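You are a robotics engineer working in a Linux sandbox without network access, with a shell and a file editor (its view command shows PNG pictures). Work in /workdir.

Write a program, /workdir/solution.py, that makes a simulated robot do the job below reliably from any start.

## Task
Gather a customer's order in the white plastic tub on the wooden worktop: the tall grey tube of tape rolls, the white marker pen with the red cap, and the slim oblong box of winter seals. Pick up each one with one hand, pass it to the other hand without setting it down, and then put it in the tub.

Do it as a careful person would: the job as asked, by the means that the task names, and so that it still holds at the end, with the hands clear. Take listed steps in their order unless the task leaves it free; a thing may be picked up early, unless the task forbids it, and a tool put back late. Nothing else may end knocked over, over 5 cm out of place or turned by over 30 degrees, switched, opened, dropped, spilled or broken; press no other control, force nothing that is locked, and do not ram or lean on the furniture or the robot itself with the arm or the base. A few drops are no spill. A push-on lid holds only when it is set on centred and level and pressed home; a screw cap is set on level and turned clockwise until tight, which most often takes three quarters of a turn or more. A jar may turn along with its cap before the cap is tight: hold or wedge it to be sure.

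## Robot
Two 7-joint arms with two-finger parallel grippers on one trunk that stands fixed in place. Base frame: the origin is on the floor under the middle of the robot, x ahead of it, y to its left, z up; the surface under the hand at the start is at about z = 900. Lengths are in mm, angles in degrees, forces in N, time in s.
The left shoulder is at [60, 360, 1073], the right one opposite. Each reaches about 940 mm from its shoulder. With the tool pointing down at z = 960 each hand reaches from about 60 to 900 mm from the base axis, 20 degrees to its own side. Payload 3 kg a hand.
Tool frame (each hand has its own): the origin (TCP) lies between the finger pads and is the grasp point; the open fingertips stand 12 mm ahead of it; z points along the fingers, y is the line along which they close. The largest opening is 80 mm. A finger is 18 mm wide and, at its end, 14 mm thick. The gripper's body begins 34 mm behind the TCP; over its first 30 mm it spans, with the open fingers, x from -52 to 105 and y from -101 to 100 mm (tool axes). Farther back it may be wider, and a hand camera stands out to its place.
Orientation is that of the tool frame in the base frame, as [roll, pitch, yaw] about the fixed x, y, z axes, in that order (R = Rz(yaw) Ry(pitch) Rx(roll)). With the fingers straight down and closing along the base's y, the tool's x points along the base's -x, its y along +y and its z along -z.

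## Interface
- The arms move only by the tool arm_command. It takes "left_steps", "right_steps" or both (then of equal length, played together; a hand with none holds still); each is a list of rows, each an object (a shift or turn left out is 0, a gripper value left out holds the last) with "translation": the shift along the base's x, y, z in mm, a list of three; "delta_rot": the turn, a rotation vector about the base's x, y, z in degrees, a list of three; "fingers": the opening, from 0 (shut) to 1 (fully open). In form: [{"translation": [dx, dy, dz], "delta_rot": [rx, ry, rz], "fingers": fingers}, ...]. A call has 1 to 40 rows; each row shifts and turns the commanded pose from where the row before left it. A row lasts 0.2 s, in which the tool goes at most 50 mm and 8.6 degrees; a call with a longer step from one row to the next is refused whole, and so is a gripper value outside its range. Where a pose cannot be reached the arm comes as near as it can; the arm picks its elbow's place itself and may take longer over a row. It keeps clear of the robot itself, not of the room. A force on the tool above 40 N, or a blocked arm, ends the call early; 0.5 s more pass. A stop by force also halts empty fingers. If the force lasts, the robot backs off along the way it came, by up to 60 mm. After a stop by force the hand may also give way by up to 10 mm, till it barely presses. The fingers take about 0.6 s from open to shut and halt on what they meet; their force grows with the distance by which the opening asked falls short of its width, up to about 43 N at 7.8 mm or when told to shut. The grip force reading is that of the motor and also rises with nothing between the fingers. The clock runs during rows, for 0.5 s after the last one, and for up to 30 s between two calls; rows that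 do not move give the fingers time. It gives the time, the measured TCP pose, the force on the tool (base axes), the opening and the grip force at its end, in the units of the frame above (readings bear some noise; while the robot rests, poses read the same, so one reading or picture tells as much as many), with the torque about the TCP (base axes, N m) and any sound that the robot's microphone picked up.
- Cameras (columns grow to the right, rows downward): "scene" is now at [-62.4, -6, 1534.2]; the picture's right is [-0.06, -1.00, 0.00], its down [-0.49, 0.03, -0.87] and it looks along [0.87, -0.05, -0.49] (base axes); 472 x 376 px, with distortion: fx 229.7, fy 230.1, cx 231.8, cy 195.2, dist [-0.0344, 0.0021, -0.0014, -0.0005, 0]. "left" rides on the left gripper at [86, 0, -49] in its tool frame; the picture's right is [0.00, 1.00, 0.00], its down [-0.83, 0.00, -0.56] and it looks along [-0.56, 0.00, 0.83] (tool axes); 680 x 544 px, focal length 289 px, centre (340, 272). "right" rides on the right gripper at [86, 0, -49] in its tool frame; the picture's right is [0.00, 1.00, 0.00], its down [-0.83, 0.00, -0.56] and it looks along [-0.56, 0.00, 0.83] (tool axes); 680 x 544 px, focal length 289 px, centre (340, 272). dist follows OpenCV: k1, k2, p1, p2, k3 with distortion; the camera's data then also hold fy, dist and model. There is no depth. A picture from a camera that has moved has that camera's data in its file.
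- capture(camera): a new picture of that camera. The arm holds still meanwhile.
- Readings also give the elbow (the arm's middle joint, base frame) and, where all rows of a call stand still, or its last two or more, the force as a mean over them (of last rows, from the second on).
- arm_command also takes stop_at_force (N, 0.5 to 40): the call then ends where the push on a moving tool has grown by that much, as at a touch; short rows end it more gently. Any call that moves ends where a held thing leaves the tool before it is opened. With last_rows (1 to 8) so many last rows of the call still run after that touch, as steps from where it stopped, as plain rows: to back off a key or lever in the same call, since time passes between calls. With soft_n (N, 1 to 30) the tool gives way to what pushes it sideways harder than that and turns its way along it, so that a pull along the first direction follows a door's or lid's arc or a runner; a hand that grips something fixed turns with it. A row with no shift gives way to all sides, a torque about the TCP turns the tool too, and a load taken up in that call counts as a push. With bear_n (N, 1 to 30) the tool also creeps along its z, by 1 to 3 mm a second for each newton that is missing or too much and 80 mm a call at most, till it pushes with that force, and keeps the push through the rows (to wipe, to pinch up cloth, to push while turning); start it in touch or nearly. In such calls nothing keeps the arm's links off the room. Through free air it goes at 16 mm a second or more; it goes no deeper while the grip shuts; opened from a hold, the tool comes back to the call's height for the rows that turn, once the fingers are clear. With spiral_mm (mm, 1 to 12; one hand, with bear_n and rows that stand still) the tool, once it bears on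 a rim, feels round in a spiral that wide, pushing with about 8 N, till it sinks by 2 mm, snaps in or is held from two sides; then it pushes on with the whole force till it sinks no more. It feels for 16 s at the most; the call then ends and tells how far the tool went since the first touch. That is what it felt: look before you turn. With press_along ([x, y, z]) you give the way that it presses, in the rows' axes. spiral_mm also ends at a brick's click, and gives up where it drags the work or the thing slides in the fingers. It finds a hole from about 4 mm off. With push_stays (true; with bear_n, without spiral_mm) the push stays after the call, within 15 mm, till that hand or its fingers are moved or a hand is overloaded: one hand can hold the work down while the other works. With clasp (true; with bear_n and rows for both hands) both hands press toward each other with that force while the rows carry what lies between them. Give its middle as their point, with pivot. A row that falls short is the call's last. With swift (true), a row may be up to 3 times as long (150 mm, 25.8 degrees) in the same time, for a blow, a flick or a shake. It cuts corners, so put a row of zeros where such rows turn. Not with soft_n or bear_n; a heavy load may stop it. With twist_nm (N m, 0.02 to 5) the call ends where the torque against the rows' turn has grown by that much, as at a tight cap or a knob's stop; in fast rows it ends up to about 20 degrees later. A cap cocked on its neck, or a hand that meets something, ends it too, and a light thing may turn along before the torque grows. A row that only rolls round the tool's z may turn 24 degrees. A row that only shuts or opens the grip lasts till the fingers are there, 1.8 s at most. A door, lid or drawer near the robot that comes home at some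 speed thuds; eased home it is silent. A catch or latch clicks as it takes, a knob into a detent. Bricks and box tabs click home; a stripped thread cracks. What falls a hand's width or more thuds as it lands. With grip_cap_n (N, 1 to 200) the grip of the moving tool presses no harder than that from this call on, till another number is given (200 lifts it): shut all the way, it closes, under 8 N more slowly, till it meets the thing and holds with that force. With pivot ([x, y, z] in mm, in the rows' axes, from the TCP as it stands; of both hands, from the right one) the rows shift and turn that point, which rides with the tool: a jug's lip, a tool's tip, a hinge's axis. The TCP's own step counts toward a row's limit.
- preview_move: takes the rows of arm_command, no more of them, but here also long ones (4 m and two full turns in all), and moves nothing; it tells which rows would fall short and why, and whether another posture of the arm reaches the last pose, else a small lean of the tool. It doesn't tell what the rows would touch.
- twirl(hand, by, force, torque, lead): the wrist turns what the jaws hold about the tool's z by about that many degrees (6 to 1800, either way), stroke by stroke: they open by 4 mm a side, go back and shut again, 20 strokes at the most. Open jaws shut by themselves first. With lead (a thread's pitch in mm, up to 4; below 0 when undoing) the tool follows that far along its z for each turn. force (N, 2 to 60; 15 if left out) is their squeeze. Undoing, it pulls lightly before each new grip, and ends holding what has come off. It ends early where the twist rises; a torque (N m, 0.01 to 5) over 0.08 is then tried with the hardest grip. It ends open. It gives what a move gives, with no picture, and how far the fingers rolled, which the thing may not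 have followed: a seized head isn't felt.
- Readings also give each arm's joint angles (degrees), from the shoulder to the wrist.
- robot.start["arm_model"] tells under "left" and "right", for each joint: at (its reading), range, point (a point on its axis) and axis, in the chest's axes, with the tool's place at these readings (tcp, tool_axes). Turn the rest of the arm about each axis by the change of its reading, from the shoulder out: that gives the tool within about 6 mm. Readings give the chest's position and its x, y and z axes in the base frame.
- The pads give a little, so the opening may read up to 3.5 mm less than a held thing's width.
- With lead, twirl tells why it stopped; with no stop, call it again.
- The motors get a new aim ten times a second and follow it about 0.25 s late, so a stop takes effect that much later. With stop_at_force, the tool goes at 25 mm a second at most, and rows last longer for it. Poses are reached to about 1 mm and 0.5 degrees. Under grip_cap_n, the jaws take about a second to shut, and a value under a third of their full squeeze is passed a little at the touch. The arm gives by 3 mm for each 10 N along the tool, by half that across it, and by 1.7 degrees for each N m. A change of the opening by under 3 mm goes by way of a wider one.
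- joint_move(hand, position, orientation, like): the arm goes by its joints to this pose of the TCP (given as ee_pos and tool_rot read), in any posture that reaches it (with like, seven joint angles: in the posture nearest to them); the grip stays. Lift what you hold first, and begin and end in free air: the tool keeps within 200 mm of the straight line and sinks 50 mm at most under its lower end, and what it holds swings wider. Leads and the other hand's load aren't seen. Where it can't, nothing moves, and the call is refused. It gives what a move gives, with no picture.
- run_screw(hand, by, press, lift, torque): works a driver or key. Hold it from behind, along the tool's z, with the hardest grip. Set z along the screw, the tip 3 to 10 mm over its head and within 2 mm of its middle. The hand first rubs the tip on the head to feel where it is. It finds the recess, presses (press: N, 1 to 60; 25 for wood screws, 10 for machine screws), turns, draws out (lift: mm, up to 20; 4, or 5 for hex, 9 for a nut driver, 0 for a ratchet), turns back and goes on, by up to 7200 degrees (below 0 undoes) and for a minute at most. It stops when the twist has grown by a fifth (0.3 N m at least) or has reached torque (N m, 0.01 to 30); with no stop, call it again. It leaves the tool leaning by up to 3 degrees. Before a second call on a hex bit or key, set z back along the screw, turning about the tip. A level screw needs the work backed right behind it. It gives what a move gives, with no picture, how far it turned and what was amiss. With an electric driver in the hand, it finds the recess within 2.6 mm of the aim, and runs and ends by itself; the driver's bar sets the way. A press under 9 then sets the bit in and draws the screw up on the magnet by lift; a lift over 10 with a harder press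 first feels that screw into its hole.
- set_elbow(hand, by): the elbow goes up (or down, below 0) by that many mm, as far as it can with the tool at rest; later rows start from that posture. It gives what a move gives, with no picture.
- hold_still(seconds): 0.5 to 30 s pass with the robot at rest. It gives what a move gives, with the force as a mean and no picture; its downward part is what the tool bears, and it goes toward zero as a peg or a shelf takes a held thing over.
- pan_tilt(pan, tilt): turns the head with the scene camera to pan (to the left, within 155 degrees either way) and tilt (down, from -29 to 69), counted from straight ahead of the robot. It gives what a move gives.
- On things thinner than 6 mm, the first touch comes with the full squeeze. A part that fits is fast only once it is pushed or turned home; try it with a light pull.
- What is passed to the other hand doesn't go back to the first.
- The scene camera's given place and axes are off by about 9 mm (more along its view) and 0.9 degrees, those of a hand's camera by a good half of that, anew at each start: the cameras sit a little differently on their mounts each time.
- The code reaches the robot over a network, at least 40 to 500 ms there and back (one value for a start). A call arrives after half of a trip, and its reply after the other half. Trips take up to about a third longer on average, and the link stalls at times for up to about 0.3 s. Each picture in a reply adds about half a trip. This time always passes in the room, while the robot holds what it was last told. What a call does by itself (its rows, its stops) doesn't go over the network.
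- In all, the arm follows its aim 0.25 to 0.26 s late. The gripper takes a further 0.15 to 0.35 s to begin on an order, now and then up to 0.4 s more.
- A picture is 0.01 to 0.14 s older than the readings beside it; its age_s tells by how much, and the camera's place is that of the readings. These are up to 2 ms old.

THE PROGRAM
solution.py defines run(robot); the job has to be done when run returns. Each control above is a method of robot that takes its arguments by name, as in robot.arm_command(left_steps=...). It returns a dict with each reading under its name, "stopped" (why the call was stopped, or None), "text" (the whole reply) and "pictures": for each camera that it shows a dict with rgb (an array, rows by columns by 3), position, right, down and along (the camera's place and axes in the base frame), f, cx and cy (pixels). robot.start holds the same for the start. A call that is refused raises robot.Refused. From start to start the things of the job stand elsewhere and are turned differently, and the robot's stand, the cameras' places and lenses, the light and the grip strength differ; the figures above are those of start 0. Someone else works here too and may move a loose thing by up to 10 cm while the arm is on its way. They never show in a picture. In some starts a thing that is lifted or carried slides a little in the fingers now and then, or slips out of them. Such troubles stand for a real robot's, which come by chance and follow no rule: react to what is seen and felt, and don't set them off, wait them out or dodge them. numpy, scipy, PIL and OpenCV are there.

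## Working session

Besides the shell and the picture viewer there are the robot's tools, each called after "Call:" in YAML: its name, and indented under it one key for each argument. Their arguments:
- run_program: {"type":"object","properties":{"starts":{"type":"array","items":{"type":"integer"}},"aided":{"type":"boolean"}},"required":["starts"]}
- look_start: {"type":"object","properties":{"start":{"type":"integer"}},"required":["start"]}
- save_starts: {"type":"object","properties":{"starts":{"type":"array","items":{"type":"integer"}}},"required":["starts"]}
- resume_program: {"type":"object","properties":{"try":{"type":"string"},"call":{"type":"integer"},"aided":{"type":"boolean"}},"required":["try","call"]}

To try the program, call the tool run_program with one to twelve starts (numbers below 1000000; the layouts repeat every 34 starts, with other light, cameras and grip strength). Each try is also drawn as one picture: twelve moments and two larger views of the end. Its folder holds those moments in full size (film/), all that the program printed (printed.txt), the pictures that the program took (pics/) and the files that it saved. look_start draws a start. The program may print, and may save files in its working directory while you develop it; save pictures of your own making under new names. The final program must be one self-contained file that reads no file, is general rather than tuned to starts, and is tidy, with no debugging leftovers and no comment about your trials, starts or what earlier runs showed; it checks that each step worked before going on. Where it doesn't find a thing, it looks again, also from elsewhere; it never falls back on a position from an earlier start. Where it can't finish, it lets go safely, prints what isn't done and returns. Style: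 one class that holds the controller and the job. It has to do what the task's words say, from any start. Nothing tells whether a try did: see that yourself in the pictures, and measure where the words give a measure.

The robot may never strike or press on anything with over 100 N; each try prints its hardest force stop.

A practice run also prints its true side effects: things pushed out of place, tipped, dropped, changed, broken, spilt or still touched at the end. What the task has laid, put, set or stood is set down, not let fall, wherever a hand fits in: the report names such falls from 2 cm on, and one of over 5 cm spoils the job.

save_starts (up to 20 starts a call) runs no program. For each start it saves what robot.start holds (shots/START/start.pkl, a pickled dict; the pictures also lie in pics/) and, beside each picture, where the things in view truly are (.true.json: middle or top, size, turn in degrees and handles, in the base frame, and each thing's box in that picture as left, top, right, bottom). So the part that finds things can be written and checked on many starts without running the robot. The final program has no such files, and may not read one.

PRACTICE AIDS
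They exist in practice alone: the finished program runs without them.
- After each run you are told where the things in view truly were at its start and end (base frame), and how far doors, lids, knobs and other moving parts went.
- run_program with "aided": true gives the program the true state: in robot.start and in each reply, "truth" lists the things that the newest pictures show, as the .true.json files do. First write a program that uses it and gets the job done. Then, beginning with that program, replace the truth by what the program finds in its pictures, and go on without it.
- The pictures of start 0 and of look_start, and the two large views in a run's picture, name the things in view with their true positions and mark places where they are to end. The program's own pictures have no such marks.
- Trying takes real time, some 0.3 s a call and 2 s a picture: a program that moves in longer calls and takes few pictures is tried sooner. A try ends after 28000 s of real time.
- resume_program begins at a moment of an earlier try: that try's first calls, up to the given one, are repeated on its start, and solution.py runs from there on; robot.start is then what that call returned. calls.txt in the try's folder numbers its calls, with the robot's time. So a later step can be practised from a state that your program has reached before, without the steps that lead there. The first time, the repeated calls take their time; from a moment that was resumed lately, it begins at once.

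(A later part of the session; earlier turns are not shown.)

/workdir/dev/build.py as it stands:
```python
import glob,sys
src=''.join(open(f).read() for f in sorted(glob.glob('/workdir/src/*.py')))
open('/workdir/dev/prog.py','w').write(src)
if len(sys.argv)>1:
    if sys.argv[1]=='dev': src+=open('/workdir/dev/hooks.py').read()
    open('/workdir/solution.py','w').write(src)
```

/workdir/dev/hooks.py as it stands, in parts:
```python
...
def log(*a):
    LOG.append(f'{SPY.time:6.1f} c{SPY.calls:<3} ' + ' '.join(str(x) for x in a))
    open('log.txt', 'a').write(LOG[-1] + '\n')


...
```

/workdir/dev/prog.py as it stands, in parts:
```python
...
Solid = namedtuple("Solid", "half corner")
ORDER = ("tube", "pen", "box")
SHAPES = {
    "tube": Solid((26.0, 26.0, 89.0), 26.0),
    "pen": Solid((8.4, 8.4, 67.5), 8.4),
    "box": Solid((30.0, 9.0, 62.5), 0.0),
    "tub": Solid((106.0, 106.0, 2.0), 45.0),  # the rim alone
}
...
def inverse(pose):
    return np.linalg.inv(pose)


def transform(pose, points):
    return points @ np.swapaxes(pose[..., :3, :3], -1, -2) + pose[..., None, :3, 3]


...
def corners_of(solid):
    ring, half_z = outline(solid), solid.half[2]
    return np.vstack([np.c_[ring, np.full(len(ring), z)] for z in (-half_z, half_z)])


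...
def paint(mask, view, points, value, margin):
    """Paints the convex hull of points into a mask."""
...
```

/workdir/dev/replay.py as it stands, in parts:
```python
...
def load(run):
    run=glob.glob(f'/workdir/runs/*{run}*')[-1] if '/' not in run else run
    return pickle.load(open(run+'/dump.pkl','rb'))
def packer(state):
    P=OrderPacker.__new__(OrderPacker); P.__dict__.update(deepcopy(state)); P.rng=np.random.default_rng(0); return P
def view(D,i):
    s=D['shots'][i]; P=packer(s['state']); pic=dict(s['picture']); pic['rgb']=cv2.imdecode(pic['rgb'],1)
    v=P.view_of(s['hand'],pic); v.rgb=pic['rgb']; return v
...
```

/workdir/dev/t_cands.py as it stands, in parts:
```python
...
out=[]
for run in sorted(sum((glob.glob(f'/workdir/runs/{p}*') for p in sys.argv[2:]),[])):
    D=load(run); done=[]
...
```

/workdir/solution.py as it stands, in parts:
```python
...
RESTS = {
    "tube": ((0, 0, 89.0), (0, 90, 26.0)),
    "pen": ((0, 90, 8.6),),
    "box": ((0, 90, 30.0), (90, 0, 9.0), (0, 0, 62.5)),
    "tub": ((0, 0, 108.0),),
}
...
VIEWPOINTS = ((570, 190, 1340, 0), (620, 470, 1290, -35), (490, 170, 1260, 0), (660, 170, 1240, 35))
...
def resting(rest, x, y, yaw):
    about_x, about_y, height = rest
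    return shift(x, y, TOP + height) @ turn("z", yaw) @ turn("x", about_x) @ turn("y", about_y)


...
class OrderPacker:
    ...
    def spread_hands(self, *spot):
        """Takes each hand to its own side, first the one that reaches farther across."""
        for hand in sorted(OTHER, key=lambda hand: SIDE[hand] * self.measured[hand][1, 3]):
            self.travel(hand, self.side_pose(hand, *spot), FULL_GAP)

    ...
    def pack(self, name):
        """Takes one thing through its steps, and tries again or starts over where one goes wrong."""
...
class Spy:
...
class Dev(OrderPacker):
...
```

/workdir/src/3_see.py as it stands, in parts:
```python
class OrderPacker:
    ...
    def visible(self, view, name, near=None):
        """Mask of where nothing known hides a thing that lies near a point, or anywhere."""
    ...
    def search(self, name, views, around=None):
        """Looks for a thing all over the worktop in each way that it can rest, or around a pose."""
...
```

```bash
cd /workdir/dev; cat > t_iou.py <<'EOF'
from replay import *
def overlap(name,pose,views,masks,ring=14):
    solid=SHAPES[name]; grown=Solid(np.add(solid.half,ring),solid.corner and solid.corner+ring)
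    hit=own=union=0
    for v,m in zip(views,masks):
        r=np.zeros_like(m); paint(r,v,transform(pose,corners_of(grown)),0.5,0); paint(r,v,transform(pose,corners_of(solid)),1,0)
        F=np.clip(v.layers[...,3]/0.1-0.5,0,1); ok=m==1
        hit+=F[ok&(r==1)].sum(); own+=(ok&(r==1)).sum(); union+=F[ok&(r==0.5)].sum()
    return hit/(own+1), hit/(own+union+1)
rows=[]; cur=None
for c in pickle.load(open('c1.pkl','rb'))+pickle.load(open('c2.pkl','rb')):
    if cur!=c['run']: D=load(c['run']); cur=c['run']
    P=packer(c['state']); vs=[view(D,i) for i in c['views']]
    for n,fits in c['cands'].items():
        ms=[P.visible(v,n) for v in vs]; t=c['truth'].get(n); best=None
        for f in fits:
            if f.seen<0.3: continue
            E=np.linalg.norm(f.pose[:3,3]-t['centre']) if t else 999
            rows.append((n,'true' if E<11 else 'near' if E<45 else 'false',f.quality,f.seen,*overlap(n,f.pose,vs,ms),E,c['run'][-11:],c['views'],f.pose[:3,3]))
pickle.dump(rows,open('rows.pkl','wb'))
for n in ORDER:
    for kind,rev,k in (('true',False,8),('near',True,5),('false',True,10)):
        print(n,kind,sum(r[0]==n and r[1]==kind for r in rows))
        for r in sorted((r for r in rows if r[0]==n and r[1]==kind),key=lambda r:r[5],reverse=rev)[:k]: print('   q%.2f s%.2f fill%.2f iou%.2f E%.0f'%r[2:7],*r[7:])
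EOF
export OPENBLAS_NUM_THREADS=1; python3 t_iou.py
```

```text
tube true 33
   q0.47 s0.96 fill0.94 iou0.82 E3 012_start25 [2, 3] [ 578.2 -136.4  989. ]
   q0.39 s0.86 fill0.94 iou0.84 E7 014_start46 [2, 3] [ 638.6 -243.5  989. ]
   q0.55 s1.00 fill0.93 iou0.86 E2 014_start37 [2, 3] [722.9 -84.  989. ]
   q0.42 s0.86 fill0.95 iou0.86 E3 014_start46 [2, 3] [ 635.8 -239.9  989. ]
   q0.42 s0.87 fill0.95 iou0.86 E3 014_start46 [6, 7] [ 636.3 -238.6  989. ]
   q0.44 s0.87 fill0.95 iou0.86 E4 014_start46 [41, 42] [ 635.8 -240.6  989. ]
   q0.42 s0.88 fill0.96 iou0.87 E4 014_start46 [10, 11] [ 636.6 -238.7  989. ]
   q0.55 s0.67 fill0.92 iou0.87 E1 014_start42 [2, 3] [ 684.9 -364.8  989. ]
tube near 14
   q0.31 s0.66 fill0.87 iou0.77 E15 014_start42 [2, 3] [ 695.5 -374.1  989. ]
   q0.27 s0.80 fill0.86 iou0.76 E17 /012_start9 [2, 3] [ 755.7 -349.9  989. ]
   q0.44 s0.81 fill0.81 iou0.74 E28 014_start46 [79, 80] [ 600.1 -304.2  926. ]
   q0.50 s1.00 fill0.81 iou0.73 E31 014_start40 [6, 7] [ 769.7 -237.8  926. ]
   q0.25 s0.85 fill0.83 iou0.66 E24 014_start46 [41, 42] [ 643.6 -259.   989. ]
tube false 165
   q0.37 s0.85 fill0.77 iou0.69 E253 /012_start9 [2, 3] [ 985.3 -320.5  926. ]
   q0.46 s0.79 fill0.72 iou0.68 E223 014_start44 [2, 3] [ 715.1 -398.6  926. ]
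   q0.43 s0.77 fill0.80 iou0.67 E90 012_start21 [2, 3] [791.9 -41.3 926. ]
   q0.31 s0.78 fill0.75 iou0.67 E89 014_start42 [2, 3] [ 732.6 -404.4  926. ]
   q0.43 s0.87 fill0.75 iou0.66 E222 014_start48 [2, 3] [ 800.5 -394.   926. ]
   q0.54 s1.00 fill0.69 iou0.66 E312 014_start36 [2, 3] [ 920.8 -268.3  926. ]
   q0.39 s1.00 fill0.73 iou0.66 E172 014_start48 [2, 3] [ 842.4 -353.3  926. ]
   q0.52 s1.00 fill0.68 iou0.66 E419 014_start36 [17, 18] [ 920.8 -268.3  926. ]
   q0.53 s1.00 fill0.67 iou0.65 E330 012_start28 [2, 3] [ 926.9 -251.4  926. ]
   q0.48 s1.00 fill0.68 iou0.65 E299 014_start36 [2, 3] [ 912.7 -216.6  926. ]
pen true 35
   q0.40 s1.00 fill0.83 iou0.67 E3 /012_start7 [2, 3] [ 580.8 -107.2  908.6]
   q0.73 s1.00 fill0.89 iou0.72 E2 008_start16 [6, 7] [691.9   2.  908.6]
   q0.76 s1.00 fill0.90 iou0.73 E2 008_start16 [2, 3] [692.2   2.3 908.6]
   q0.57 s0.89 fill0.88 iou0.73 E1 014_start47 [2, 3] [ 586.3 -136.3  908.6]
   q0.83 s1.00 fill0.94 iou0.74 E3 008_start22 [17, 18] [615.  121.2 908.6]
   q0.87 s1.00 fill0.94 iou0.75 E3 008_start22 [2, 3] [615.2 121.1 908.6]
   q0.63 s1.00 fill0.87 iou0.75 E6 /012_start7 [31, 32] [665.9 -28.3 908.6]
   q0.88 s1.00 fill0.96 iou0.76 E3 014_start38 [2, 3] [601.6  98.1 908.6]
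pen near 22
   q0.68 s0.81 fill0.88 iou0.69 E38 014_start36 [17, 18] [532.1 -98.1 908.6]
   q0.59 s0.78 fill0.86 iou0.66 E39 014_start37 [2, 3] [520.8 -67.6 908.6]
   q0.58 s0.72 fill0.81 iou0.63 E39 /012_start9 [2, 3] [509.2 102.  908.6]
   q0.26 s0.74 fill0.87 iou0.62 E37 014_start47 [2, 3] [ 565.6 -167.1  908.6]
   q0.45 s1.00 fill0.77 iou0.62 E38 /012_start7 [23, 24] [652.9 -99.  908.6]
pen false 33
   q0.27 s0.35 fill0.91 iou0.76 E727 014_start47 [34, 35] [1144.1 -200.4  908.6]
   q0.24 s0.35 fill0.67 iou0.59 E710 014_start47 [34, 35] [1142.4 -172.7  908.6]
   q0.29 s0.84 fill0.75 iou0.58 E50 014_start46 [2, 3] [537.5  74.1 908.6]
   q0.28 s0.84 fill0.75 iou0.57 E49 014_start46 [6, 7] [539.   73.4 908.6]
   q0.26 s0.84 fill0.73 iou0.57 E49 014_start46 [10, 11] [539.1  73.4 908.6]
   q0.24 s1.00 fill0.91 iou0.56 E352 014_start40 [30, 31] [783.5 -80.8 908.6]
   q0.30 s1.00 fill0.94 iou0.56 E354 014_start40 [34, 35] [782.7 -82.6 908.6]
   q0.15 s1.00 fill0.93 iou0.54 E354 014_start40 [36, 37] [784.9 -82.7 908.6]
   q0.14 s1.00 fill0.92 iou0.54 E315 014_start38 [2, 3] [890.9 -22.7 908.6]
   q0.18 s0.95 fill0.91 iou0.53 E343 014_start44 [2, 3] [ 730.9 -380.9  908.6]
box true 44
   q0.55 s1.00 fill0.82 iou0.62 E3 014_start37 [2, 3] [ 884.6 -190.4  930. ]
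   q0.70 s1.00 fill0.99 iou0.72 E4 012_start25 [2, 3] [ 658.1 -216.2  930. ]
   q0.52 s1.00 fill0.85 iou0.73 E3 /012_start7 [2, 3] [ 863.5 -154.4  930. ]
   q0.52 s1.00 fill0.85 iou0.73 E3 /012_start7 [27, 28] [ 863.2 -154.   930. ]
   q0.52 s1.00 fill0.86 iou0.74 E3 /012_start7 [19, 20] [ 863.4 -153.9  930. ]
   q0.52 s1.00 fill0.87 iou0.75 E2 /012_start7 [23, 24] [ 864.3 -153.7  930. ]
   q0.52 s1.00 fill0.86 iou0.76 E3 /012_start7 [16, 17] [ 864.1 -154.2  930. ]
   q0.77 s1.00 fill0.96 iou0.76 E1 012_start21 [2, 3] [ 695.5 -146.2  930. ]
box near 75
   q0.62 s1.00 fill0.89 iou0.80 E31 014_start36 [2, 3] [ 932.7 -241.6  909. ]
   q0.62 s1.00 fill0.88 iou0.79 E26 013_start28 [2, 3] [ 937.  -224.2  909. ]
   q0.62 s1.00 fill0.88 iou0.79 E27 012_start28 [2, 3] [ 937.8 -224.4  909. ]
   q0.61 s1.00 fill0.89 iou0.78 E31 014_start36 [17, 18] [ 932.4 -241.4  909. ]
   q0.42 s1.00 fill0.91 iou0.78 E27 014_start46 [65, 66] [ 824.2 -254.3  909. ]
box false 170
   q0.43 s0.85 fill0.84 iou0.77 E214 014_start46 [65, 66] [ 608.1 -309.5  909. ]
   q0.44 s0.85 fill0.84 iou0.76 E214 014_start46 [62, 63] [ 608.3 -310.   909. ]
   q0.45 s0.85 fill0.83 iou0.76 E214 014_start46 [57, 58] [ 608.  -309.8  909. ]
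   q0.44 s0.86 fill0.83 iou0.76 E572 014_start46 [79, 80] [ 608.2 -310.   909. ]
   q0.45 s0.93 fill0.76 iou0.76 E394 012_start29 [2, 3] [ 546.8 -222.1  930. ]
   q0.59 s1.00 fill0.98 iou0.73 E110 014_start40 [6, 7] [ 764.2 -181.9  930. ]
   q0.49 s0.81 fill1.00 iou0.73 E570 014_start46 [79, 80] [ 601.3 -306.8  930. ]
   q0.48 s0.81 fill0.99 iou0.71 E218 014_start46 [57, 58] [ 601.5 -305.8  930. ]
   q0.32 s0.93 fill0.99 iou0.71 E117 008_start16 [6, 7] [ 632.3 -246.9  962.5]
   q0.49 s0.79 fill1.00 iou0.71 E219 014_start46 [62, 63] [ 601.1 -307.1  930. ]
```

```bash
cd /workdir; sed -n 178,190p runs/014_start46/calls.txt | cut -c1-200; sed -n 236,246p runs/012_start7/calls.txt | cut -c1-200; grep -l "slipped" runs/*/log.txt | while read f; do echo $f; grep "!!" $f | cut -c1-100; done
```

```text
178 436.6 s arm_command
179 437.4 s preview_move
180 438.4 s arm_command
181 440.3 s preview_move
182 447.5 s arm_command
183 448.8 s hold_still
184 449.7 s preview_move
185 455.3 s arm_command
186 456.0 s preview_move
187 458.4 s arm_command
188 458.7 s capture
189 459.2 s capture
190 477.4 s preview_move
236 597.4 s preview_move
237 600.6 s arm_command
238 602.8 s preview_move
239 605.8 s arm_command
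240 607.1 s hold_still
241 608.0 s preview_move
242 611.2 s arm_command
243 612.0 s preview_move
244 614.4 s arm_command
245 614.7 s capture
246 615.2 s capture
runs/007_start16/log.txt
   4.7 c9   !! survey RuntimeError('the right hand cannot get where it should')
 123.0 c57  !! pick RuntimeError('something has been moved')
 159.0 c76  !! hand_over RuntimeError('the pen slipped out')
 329.7 c167 !! put RuntimeError('the box slipped out')
 357.0 c178 !! pick RuntimeError('something has been moved')
 365.6 c187 !! survey RuntimeError('the right hand cannot get where it should')
 365.6 c192 !! survey RuntimeError('the right hand cannot get where it should')
 365.6 c197 !! survey RuntimeError('the right hand cannot get where it should')
 365.6 c202 !! survey RuntimeError('the right hand cannot get where it should')
 365.6 c207 !! survey RuntimeError('the right hand cannot get where it should')
 365.6 c212 !! survey RuntimeError('the right hand cannot get where it should')
 365.6 c217 !! survey RuntimeError('the right hand cannot get where it should')
 365.6 c222 !! survey RuntimeError('the right hand cannot get where it should')
 365.6 c227 !! survey RuntimeError('the right hand cannot get where it should')
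runs/008_start16/log.txt
  36.4 c19  !! hand_over RuntimeError('the tube slipped out')
runs/012_start7/log.txt
 155.3 c63  !! hand_over RuntimeError('the pen slipped out')
 210.0 c82  !! pick RuntimeError('the pen slipped out')
 276.4 c107 !! pick RuntimeError('the pen has slid to the fingertips')
 342.2 c131 !! pick RuntimeError('the pen has slid to the fingertips')
 405.4 c155 !! hand_over RuntimeError('the pen slipped out')
 607.1 c240 !! put RuntimeError('the box slipped out')
 801.0 c312 !! pick RuntimeError('something has been moved')
 849.6 c331 !! pick RuntimeError('something has been moved')
 895.2 c348 !! pick RuntimeError('something has been moved')
 936.9 c370 !! pick RuntimeError('the tube cannot be taken and put in the tub from where it is')
 988.9 c394 !! pick RuntimeError('the tube cannot be taken and put in the tub from where it is')
1041.4 c418 !! pick RuntimeError('the tube cannot be taken and put in the tub from where it is')
1090.8 c435 !! pick RuntimeError('something has been moved')
1132.2 c457 !! pick RuntimeError('the tube cannot be taken and put in the tub from where it is')
runs/014_start40/log.txt
  50.4 c19  !! hand_over RuntimeError('the tube slipped out')
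 276.6 c131 !! hand_over RuntimeError('the box slipped out')
runs/014_start46/log.txt
  40.0 c14  !! pick RuntimeError('something has been moved')
  76.6 c28  !! pick RuntimeError('something has been moved')
 125.1 c50  !! pick RuntimeError('the tube is not in the jaws')
 181.1 c73  !! pick RuntimeError('the tube is not in the jaws')
 231.6 c93  !! pick RuntimeError('the tube is not in the jaws')
 281.2 c113 !! pick RuntimeError('the tube is not in the jaws')
 327.9 c133 !! pick RuntimeError('the tube is not in the jaws')
 373.8 c153 !! pick RuntimeError('the tube is not in the jaws')
 448.8 c183 !! put RuntimeError('the pen slipped out')
 588.5 c248 !! pick RuntimeError('something has been moved')
 631.9 c269 !! pick RuntimeError('the box does not stay where it is')
 659.9 c280 !! pick RuntimeError('something has been moved')
```

```bash
cd /workdir; python3 dev/build.py dev; cat >> solution.py <<'EOF'


def run(robot):
    global SPY, MAIN
    SPY = Spy(robot); Dev.shots = []
    MAIN = P = Dev(SPY); P.events = []
    state = pickle.load(open('/workdir/runs/012_start7/dump.pkl', 'rb'))['shots'][51]['state']
    for k in ('mount', 'wood', 'worktop', 'places', 'packed', 'unconfirmed', 'tub_was', 'givers'): setattr(P, k, state[k])
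    P.places['tube'] = resting(RESTS['tube'][0], 779, 401, 0); P.packed.add('tube')
    try:
        P.pack('box'); P.spread_hands(*VIEWPOINTS[0])
    except Exception:
        print(traceback.format_exc()[-900:])
EOF
```

```text
(no output)
```

Call:
resume_program:
  try: "012_start7"
  call: 240
  aided: true

```text
start 7: the program ran to its end; ended at 819 s after 102 calls; force stops 0; side effects: marker pen was let fall 3 cm into its place; picture: runs/015_start7/film.png
truly, at the start (base frame, mm): tape tube middle [640.0, -226.0, 989.0], turned 33.0 degrees; white tub middle [741.0, 371.0, 955.0], turned 173.0 degrees; marker pen middle [578.0, -107.0, 909.0], turned -117.0 degrees; half-size winter seal box middle [866.0, -152.0, 930.0], turned -77.0 degrees
truly, at the end (base frame, mm): tape tube middle [780.0, 402.0, 993.0], turned 153.0 degrees; white tub middle [741.0, 371.0, 955.0], turned 173.0 degrees; marker pen middle [705.0, 351.0, 938.0], turned -146.0 degrees; half-size winter seal box middle [770.0, -18.0, 909.0], turned 154.0 degrees
truly, parts that move: top drawer slides from 0 (shut) to 475 (open) mm: 0 at the start, 0 to 0 on the way, 0 at the end; second drawer slides from 0 (shut) to 475 (open) mm: 0 at the start, 0 to 0 on the way, 0 at the end
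Setback with the box: the box slipped out.
```

```bash
cd /workdir; grep -v "  near\|   fit tub " runs/015_start7/log.txt | cut -c1-170
```

```text
 597.2 c0   == survey ('tub', 'tube', 'pen', 'box')
 607.2 c6   search tube [0, 1] q0.40 s1.00 [ 648.9 -238.6  926. ] err [-131.1 -640.6  -67. ] 90 BIG
 607.2 c6   search pen [0, 1] none
 607.2 c6   search box [0, 1] none
 622.8 c12    fit tube [2, 3] q0.24 s1.00 err [-134.1 -647.   -67. ] 90 BIG
 622.8 c12  search tube [2, 3] none
 622.8 c12  search pen [2, 3] none
 622.8 c12  search box [2, 3] q0.65 s1.00 [ 657.4 -220.4  930. ] err [-0.6 -4.4  0. ] -0
 639.0 c18    fit box [4, 5] q0.52 s1.00 err [ 0.9 -2.3  0. ] -3
 639.0 c18  search tube [4, 5] none
 639.0 c18  search pen [4, 5] none
 650.9 c24    fit box [6, 7] q0.76 s0.50 err [ 3.9 -2.8  0. ] -1
 650.9 c24  search tube [6, 7] none
 650.9 c24  search pen [6, 7] none
 650.9 c24  == look_into_tub
 670.3 c32  in tub tube [8, 9] q0.34 s0.89 [779.4 401.4 993.1] err [-0.6 -0.6  0.1] 0 180 [904.0, 1082.0]
 670.3 c32  == pick box
 670.3 c32      try grasp box left 0.8 [ 679.  -186.4  940.7] z [ 13.3 -31.3 -94. ]
 670.3 c32      try grasp box right 0.0 [ 678.8 -186.8  940.2] z [ -8.4 -18.8 -97.9]
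 670.3 c32      try put box left 0.3 [-39.    9.1  -3.1   0.5 -21.4   0.2  16.1  10.4]
 670.3 c32  packing box right 0.0 0.3 [-39.    9.1  -3.1   0.5 -21.4   0.2  16.1  10.4]
 686.7 c37    fit box [10] q0.94 s1.00 err [1.  0.2 0. ] -1
 694.2 c41  gap right 0 -> 17.6 F [0.6, 0.1, 0.1] at [ 676.  -183.2  940.2]
 695.6 c43    fit box [11] q0.93 s0.71 err [ 0.8  0.8 -3.2] -0
 695.6 c43    fit box [11] q0.93 s0.71 err [ 1.3  2.4 -4. ] 0
 695.6 c43  hold True change [-1.  -0.6  5.6] [0.4 2.7 0.3]
 695.6 c43  == hand_over
 695.6 c43  plan_pass 2.8 [ 774.8 -150.6  996.5] [ 12.3  51.6 -84.8] [ 760.  -69. 1010.] [ 20.2 -91.7 -34.4]
 713.2 c48  set_elbow left 34.203105137434704 [0.9, 36.1, 25.0, 90.5, 77.8, 43.1, 50.2]
 713.2 c50    fit box [12, 13] q0.65 s0.84 err [ 1.2 -1.7 -3.5] 1
 713.2 c50    fit box [12, 13] q0.74 s0.82 err [ 1.1 -2.5 -1.6] -0
 713.2 c50  hold True change [ 0.2  1.1 -4.9] [ 0.1 -3.7 -0.2]
 719.1 c54    fit box [14, 15] q0.69 s0.68 err [ 0.3 -1.3 -1.4] 1
 719.1 c54    fit box [14, 15] q0.69 s0.69 err [ 0.6 -0.9 -1.6] 1
 719.1 c54  hold True change [ 0.3 -0.6  1.9] [0.1 2.8 0. ]
 722.3 c57    fit box [16, 17] q0.71 s0.64 err [ 0.6 -0.7 -2.2] 2
 722.3 c57    fit box [16, 17] q0.63 s0.64 err [ 0.2 -1.1 -2.7] 2
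 722.3 c57  hold True change [-0.4  0.6  2.1] [-0.1  1.9 -0.5]
 726.0 c58  gap left 0 -> 17.6 F [0.1, 0.3, -0.8] at [ 760.3  -70.8 1010.6]
 727.4 c59  gap right 42 -> 41.4 F [-0.3, 0.5, -0.5] at [ 774.8 -150.1  996.8]
 729.0 c60  == put
 734.0 c62  plan_put box left 3.5 [-37.3   2.2  -2.6  -4.5  -8.4  -0.1  16.3   9.3]
 738.7 c64  STOP stopped in row 13 (left hand): the held thing left the tool; the commanded pose is now the measured one [[0.6, 0.2, 0.0]]
 740.0 c65  !! put RuntimeError('the box slipped out')
 740.0 c65  == survey ('tub', 'tube', 'pen', 'box')
 747.9 c71  search tube [18, 19] q0.35 s1.00 [787.2 -32.7 926. ] err [   7.2 -434.7  -67. ] 90 BIG
 747.9 c71  search pen [18, 19] none
 747.9 c71  search box [18, 19] none
 761.5 c77    fit tube [20, 21] q0.37 s0.68 err [  14.9 -448.2  -67. ] 90 BIG
 761.5 c77  search pen [20, 21] none
 761.5 c77  search box [20, 21] none
 771.0 c80  set_elbow right 8.770250830961686 [-17.9, -19.2, 34.1, 107.2, 10.7, 89.2, 14.4]
 774.2 c84    fit tube [22, 23] q0.41 s0.88 err [   7.4 -437.1  -67. ] 90 BIG
 774.2 c84  search pen [22, 23] none
 774.2 c84  search box [22, 23] none
 787.2 c90    fit tube [24, 25] q0.30 s1.00 err [  14.8 -437.1  -67. ] 90 BIG
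 787.2 c90  search pen [24, 25] none
 787.2 c90  search box [24, 25] none
 787.2 c90  == look_into_tub
 807.9 c98  in tub box [26, 27] q0.24 s0.88 [665.4 317.8 967.5] err [-104.6  335.8   58.5] 36 BIG 90 [900.0, 918.0]
```

```bash
cd /workdir/dev; export OPENBLAS_NUM_THREADS=1; python3 replay.py 014_start46 51 52 53 54; python3 - <<'EOF'
from replay import *
D=load('014_start46')
for j in D['joints']:
    if j[0]=='right' and 780<j[1][0]<850 and 80<j[1][1]<160: 
        R=Rotation.from_euler('xyz',j[2],True).as_matrix(); print(j[1],'y',R[:,1]*100,'z',R[:,2]*100)
for i in (51,53,54,57): print(D['shots'][i]['truth']['pen'], D['shots'][i]['truth']['tub']['centre'])
EOF
```

```text
[793.2, 120.3, 1150.5] y [-28.1  95.6   8.1] z [ 66.8  25.6 -69.9]
[792.5, 120.3, 1149.6] y [-28.3  95.6   7.7] z [ 66.6  25.4 -70.2]
[794.9, 120.1, 1150.8] y [-30.5  95.1   4.7] z [ 65.6  24.6 -71.4]
[808.9, 129.1, 1037.9] y [-30.1  95.4   1. ] z [ 57.   18.8 -80. ]
[808.7, 129.1, 1022.2] y [-30.1  95.4   1. ] z [ 57.2  18.9 -79.9]
[808.6, 129.1, 1022.1] y [-30.1  95.4   1. ] z [ 57.3  18.9 -79.8]
[808.7, 129.1, 1020.9] y [-30.1  95.4   1. ] z [ 57.3  18.9 -79.8]
[796.8, 126.3, 1059.1] y [-30.3  95.3   1. ] z [ 57.3  19.  -79.8]
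[786.1, 122.7, 1107.3] y [-30.1  95.4   1. ] z [ 57.3  18.9 -79.8]
{'name': 'marker pen', 'centre': [808.0, 129.0, 1101.0], 'size': [135.0, 20.0, 18.0], 'yaw': -151.0, 'tilt': 79, 'foot_top_z': [1033.0, 1169.0]} [892.0, 160.0, 955.0]
{'name': 'marker pen', 'centre': [884.0, 151.0, 912.0], 'size': [135.0, 20.0, 18.0], 'yaw': -165.0, 'tilt': 54, 'foot_top_z': [898.0, 926.0]} [892.0, 160.0, 955.0]
{'name': 'marker pen', 'centre': [884.0, 151.0, 912.0], 'size': [135.0, 20.0, 18.0], 'yaw': -165.0, 'tilt': 54, 'foot_top_z': [898.0, 926.0]} [892.0, 160.0, 955.0]
{'name': 'marker pen', 'centre': [884.0, 151.0, 912.0], 'size': [135.0, 20.0, 18.0], 'yaw': -165.0, 'tilt': 54, 'foot_top_z': [898.0, 926.0]} [892.0, 160.0, 955.0]
```

View /workdir/pics/replay.png

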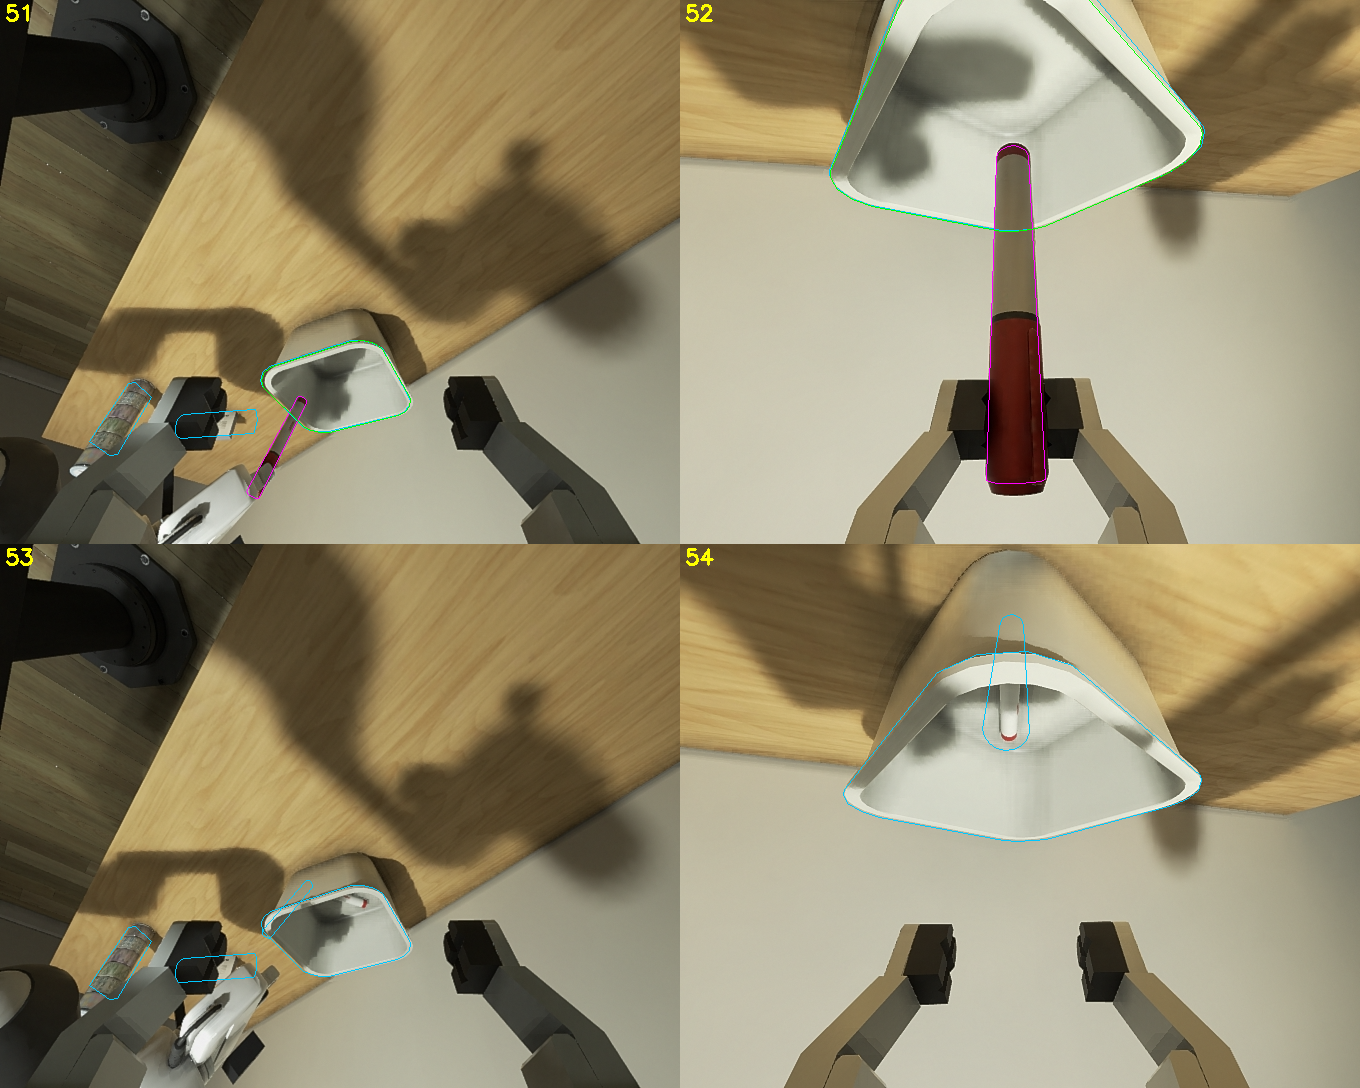

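```bash
cd /workdir/dev; export OPENBLAS_NUM_THREADS=1; cat > t_pen.py <<'EOF'
from replay import *
import re
for run in sorted(sum((glob.glob(f'/workdir/runs/{p}*') for p in sys.argv[1:]),[])):
    L=[l for l in open(run+'/log.txt') if 'plan_put pen' in l]
    if not L: continue
    D=load(run); c=np.array(re.search(r'\[(.*)\]',L[-1]).group(1).split(),float)
    e=[e for e in D['events'] if e['kind']=='hold' and e['state']['held'].name=='pen'][-1]
    h=inverse(e['state']['held'].pose)
    t=D['shots'][-1]['truth']; d=np.subtract(t['pen']['centre'],t['tub']['centre'])
    print(run[-8:],L[-1].split()[4:6],f'foot {np.hypot(*c[:2]):.0f} lean {np.hypot(*c[2:4]):.0f} depth {67.5+h[2,3]:.0f} angle {np.degrees(np.arccos(h[2,2])):.0f} | final r {np.hypot(*d[:2]):.0f} z {t["pen"]["centre"][2]}',t['pen']['foot_top_z'],'hold err',e['pose'][:3,3]-e['truth']['pen']['centre'])
EOF
python3 t_pen.py 013 014 008; grep -h "in tub" ../runs/014*/log.txt ../runs/013*/log.txt | cut -c12-130 | sort -k3,3 -k6,6
```

```text
_start16 ['left', '0.9'] foot 84 lean 9 depth 10 angle 8 | final r 96 z 971.0 [902.0, 1039.0] hold err [-1.1  1.2 -1. ]
_start17 ['left', '0.5'] foot 82 lean 10 depth 10 angle 10 | final r 97 z 969.0 [902.0, 1036.0] hold err [ 1.3 -0.4  0.4]
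_start22 ['left', '0.3'] foot 79 lean 13 depth 6 angle 4 | final r 99 z 970.0 [903.0, 1038.0] hold err [-4.1 -0.3  0.1]
_start50 ['left', '0.7'] foot 82 lean 10 depth 6 angle 6 | final r 97 z 971.0 [903.0, 1039.0] hold err [-0.4  0.5 -1.5]
_start28 ['left', '1.5'] foot 67 lean 12 depth 14 angle 26 | final r 93 z 968.0 [902.0, 1033.0] hold err [ 0.4  1.5 -1.7]
_start35 ['left', '2.7'] foot 64 lean 10 depth 11 angle 8 | final r 92 z 969.0 [903.0, 1034.0] hold err [-0.9  0.7  0.4]
_start36 ['left', '2.2'] foot 65 lean 11 depth 10 angle 12 | final r 91 z 969.0 [902.0, 1036.0] hold err [0.7 0.9 2.6]
_start37 ['left', '2.7'] foot 66 lean 10 depth 9 angle 14 | final r 91 z 969.0 [902.0, 1036.0] hold err [-0.   0.9  0.8]
_start38 ['left', '1.5'] foot 65 lean 11 depth 12 angle 16 | final r 91 z 968.0 [903.0, 1034.0] hold err [ 0.2 -0.8  1.3]
_start40 ['left', '1.7'] foot 74 lean 12 depth 11 angle 8 | final r 95 z 970.0 [902.0, 1038.0] hold err [ 1.   1.2 -0.6]
_start42 ['left', '0.9'] foot 76 lean 12 depth 8 angle 4 | final r 98 z 970.0 [903.0, 1037.0] hold err [-0.6  1.3 -0. ]
_start44 ['left', '3.2'] foot 65 lean 10 depth 11 angle 13 | final r 93 z 969.0 [903.0, 1035.0] hold err [ 0.7  1.8 -0.6]
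_start45 ['left', '1.3'] foot 69 lean 12 depth 9 angle 13 | final r 93 z 969.0 [902.0, 1036.0] hold err [-1.9 -2.  -1.6]
_start46 ['right', '3.1'] foot 64 lean 11 depth 16 angle 25 | final r 11 z 912.0 [898.0, 926.0] hold err [ 4.2  0.6 -1. ]
_start47 ['left', '1.4'] foot 74 lean 12 depth 11 angle 8 | final r 95 z 970.0 [902.0, 1037.0] hold err [ 0.6 -1.  -0. ]
_start48 ['left', '1.6'] foot 72 lean 12 depth 13 angle 27 | final r 96 z 970.0 [902.0, 1038.0] hold err [-0.5 -0.2 -1. ]
_start49 ['left', '1.8'] foot 78 lean 13 depth 9 angle 13 | final r 96 z 971.0 [903.0, 1038.0] hold err [-0.5 -0.7 -2.2]
 in tub box [34, 35] q0.22 s0.71 [855.4 256.7 966.5] err [ 0.4 -0.3  0.5] -62 90 [904.0, 1029.0]
 in tub box [36, 37] q0.23 s0.90 [708.3 223.2 968.4] err [0.3 3.2 2.4] -61 90 [904.0, 1029.0]
 in tub box [34, 35] q0.24 s0.95 [804.3 218.4 967.3] err [2.3 0.4 1.3] 68 90 [904.0, 1029.0]
 in tub box [37, 38] q0.24 s0.91 [751.8 212.1 968.6] err [ 2.8 -0.9  2.6] 41 90 [904.0, 1029.0]
 in tub box [32, 33] q0.26 s0.75 [602.  130.  966.8] err [-1.   0.   0.8] -76 90 [904.0, 1029.0]
 in tub box [75, 76] q0.26 s0.69 [870.7 194.4 966.9] err [ 0.7 -0.6  0.9] 28 90 [904.0, 1029.0]
 in tub box [34, 35] q0.28 s0.55 [808.7 266.  966.7] err [-1.3 -0.   0.7] -25 90 [904.0, 1029.0]
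 in tub box [34, 35] q0.28 s0.75 [714.4 110.8 966.9] err [1.4 0.8 0.9] -77 90 [904.0, 1029.0]
 in tub box [34, 35] q0.30 s0.52 [777.8  45.3 966.6] err [-2.2 -1.7  0.6] -29 90 [904.0, 1029.0]
 in tub box [34, 35] q0.30 s0.87 [779.3 365.  968.1] err [-2.7  1.   2.1] -6 90 [904.0, 1029.0]
 in tub box [32, 33] q0.31 s0.53 [767.2 292.  966.9] err [1.2 2.  0.9] 64 90 [904.0, 1029.0]
 in tub box [34, 35] q0.36 s0.52 [844.3 129.9 966.6] err [ 1.3 -1.1  0.6] 15 90 [904.0, 1029.0]
 in tub box [52, 53] q0.38 s0.63 [861.5 228.8 966.5] err [2.5 0.8 0.5] -71 90 [904.0, 1029.0]
 in tub pen [24, 25] none 115 [902.0, 1033.0]
 in tub pen [53, 54] none 54 [898.0, 926.0]
 in tub pen [22, 23] q0.22 s0.43 [724.2 226.1 968. ] err [ 8.2 10.1 -0. ] -10 BIG 115 [903.0, 1034.0]
 in tub pen [77, 78] q0.23 s0.33 [796.5 133.8 965.6] err [-87.5 -17.2  53.6] -7 BIG 54 [898.0, 926.0]
 in tub pen [24, 25] q0.31 s0.28 [794.3 107.7 970.3] err [ 2.3 -1.3  0.3] -8 71 [903.0, 1037.0]
 in tub pen [24, 25] q0.31 s0.51 [736.2 123.9 970.6] err [-1.8 -0.1  1.6] -3 113 [903.0, 1034.0]
 in tub pen [24, 25] q0.35 s0.69 [737.4  96.6 970.3] err [ 1.4 -0.4 -0.7] 5 107 [903.0, 1038.0]
 in tub pen [24, 25] q0.41 s0.66 [745.4 299.  968.2] err [ 1.4 -3.  -0.8] -0 70 [902.0, 1036.0]
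 in tub pen [22, 23] q0.42 s0.79 [564.2 230.5 970.3] err [ 1.2 -2.5  0.3] -2 107 [902.0, 1037.0]
 in tub pen [36, 37] q0.44 s1.00 [797.4 188.9 968.2] err [-0.6  2.9  0.2] 0 115 [902.0, 1033.0]
 in tub pen [27, 28] q0.45 s0.67 [695.  127.3 969.4] err [-1.   1.3  0.4] 0 68 [902.0, 1036.0]
 in tub pen [24, 25] q0.48 s0.63 [695.4 327.  969.7] err [-0.6  1.   0.7] -0 69 [902.0, 1036.0]
 in tub pen [22, 23] q0.51 s0.66 [715.4  10.1 970.2] err [-0.6  1.1  0.2] -1 74 [902.0, 1038.0]
 in tub pen [24, 25] q0.54 s0.92 [639.4 223.3 969.1] err [1.4 1.3 0.1] -0 67 [903.0, 1035.0]
 in tub pen [26, 27] q0.58 s0.41 [820.3 262.9 970.9] err [ 2.3 -1.1  0.9] -8 107 [902.0, 1038.0]
 in tub tube [14, 15] q0.21 s0.93 [890.2 312.2 993.1] err [-6.8  1.2  0.1] 0 180 [904.0, 1082.0]
 in tub tube [12, 13] q0.25 s0.81 [704.7 139.8 996. ] err [11.7 -1.2  3. ] 9 BIG 180 [904.0, 1082.0]
 in tub tube [14, 15] q0.25 s0.76 [923.4 196.5 993.5] err [3.4 0.5 0.5] 1 180 [904.0, 1082.0]
 in tub tube [38, 39] q0.27 s1.00 [913.8 197.7 993.1] err [-0.2 -1.3  0.1] 0 180 [904.0, 1082.0]
 in tub tube [89, 90] q0.29 s0.77 [916.  119.6 993.1] err [ 1.  -0.4  0.1] 0 0 [904.0, 1082.0]
 in tub tube [14, 15] q0.30 s0.79 [914.6 126.6 993. ] err [ 0.6 -0.4  0. ] 0 180 [904.0, 1082.0]
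 in tub tube [14, 15] q0.31 s0.92 [851.8 307.9 993.4] err [-0.2  0.9  0.4] 1 180 [904.0, 1082.0]
 in tub tube [16, 17] q0.32 s0.85 [914.8 197.8 993.1] err [ 0.8 -1.2  0.1] 0 180 [904.0, 1082.0]
 in tub tube [14, 15] q0.33 s0.82 [864.8  25.9 993.4] err [-1.2 -0.1  0.4] 1 180 [904.0, 1082.0]
 in tub tube [12, 13] q0.40 s0.83 [810.   66.6 993. ] err [ 1.  -0.4  0. ] 0 180 [904.0, 1082.0]
 in tub tube [12, 13] q0.40 s0.95 [853.8 283.1 993.4] err [0.8 0.1 0.4] 1 180 [904.0, 1082.0]
 in tub tube [14, 15] q0.40 s0.81 [813.6 128.4 993.5] err [ 2.6 -1.6  0.5] 1 180 [904.0, 1082.0]
 in tub tube [14, 15] q0.41 s0.81 [850.6 132.5 993.3] err [ 1.6 -0.5  0.3] 1 180 [904.0, 1082.0]
 in tub tube [12, 13] q0.46 s0.83 [773.8 147.2 993.1] err [-0.2 -0.8  0.1] 0 180 [904.0, 1082.0]
```

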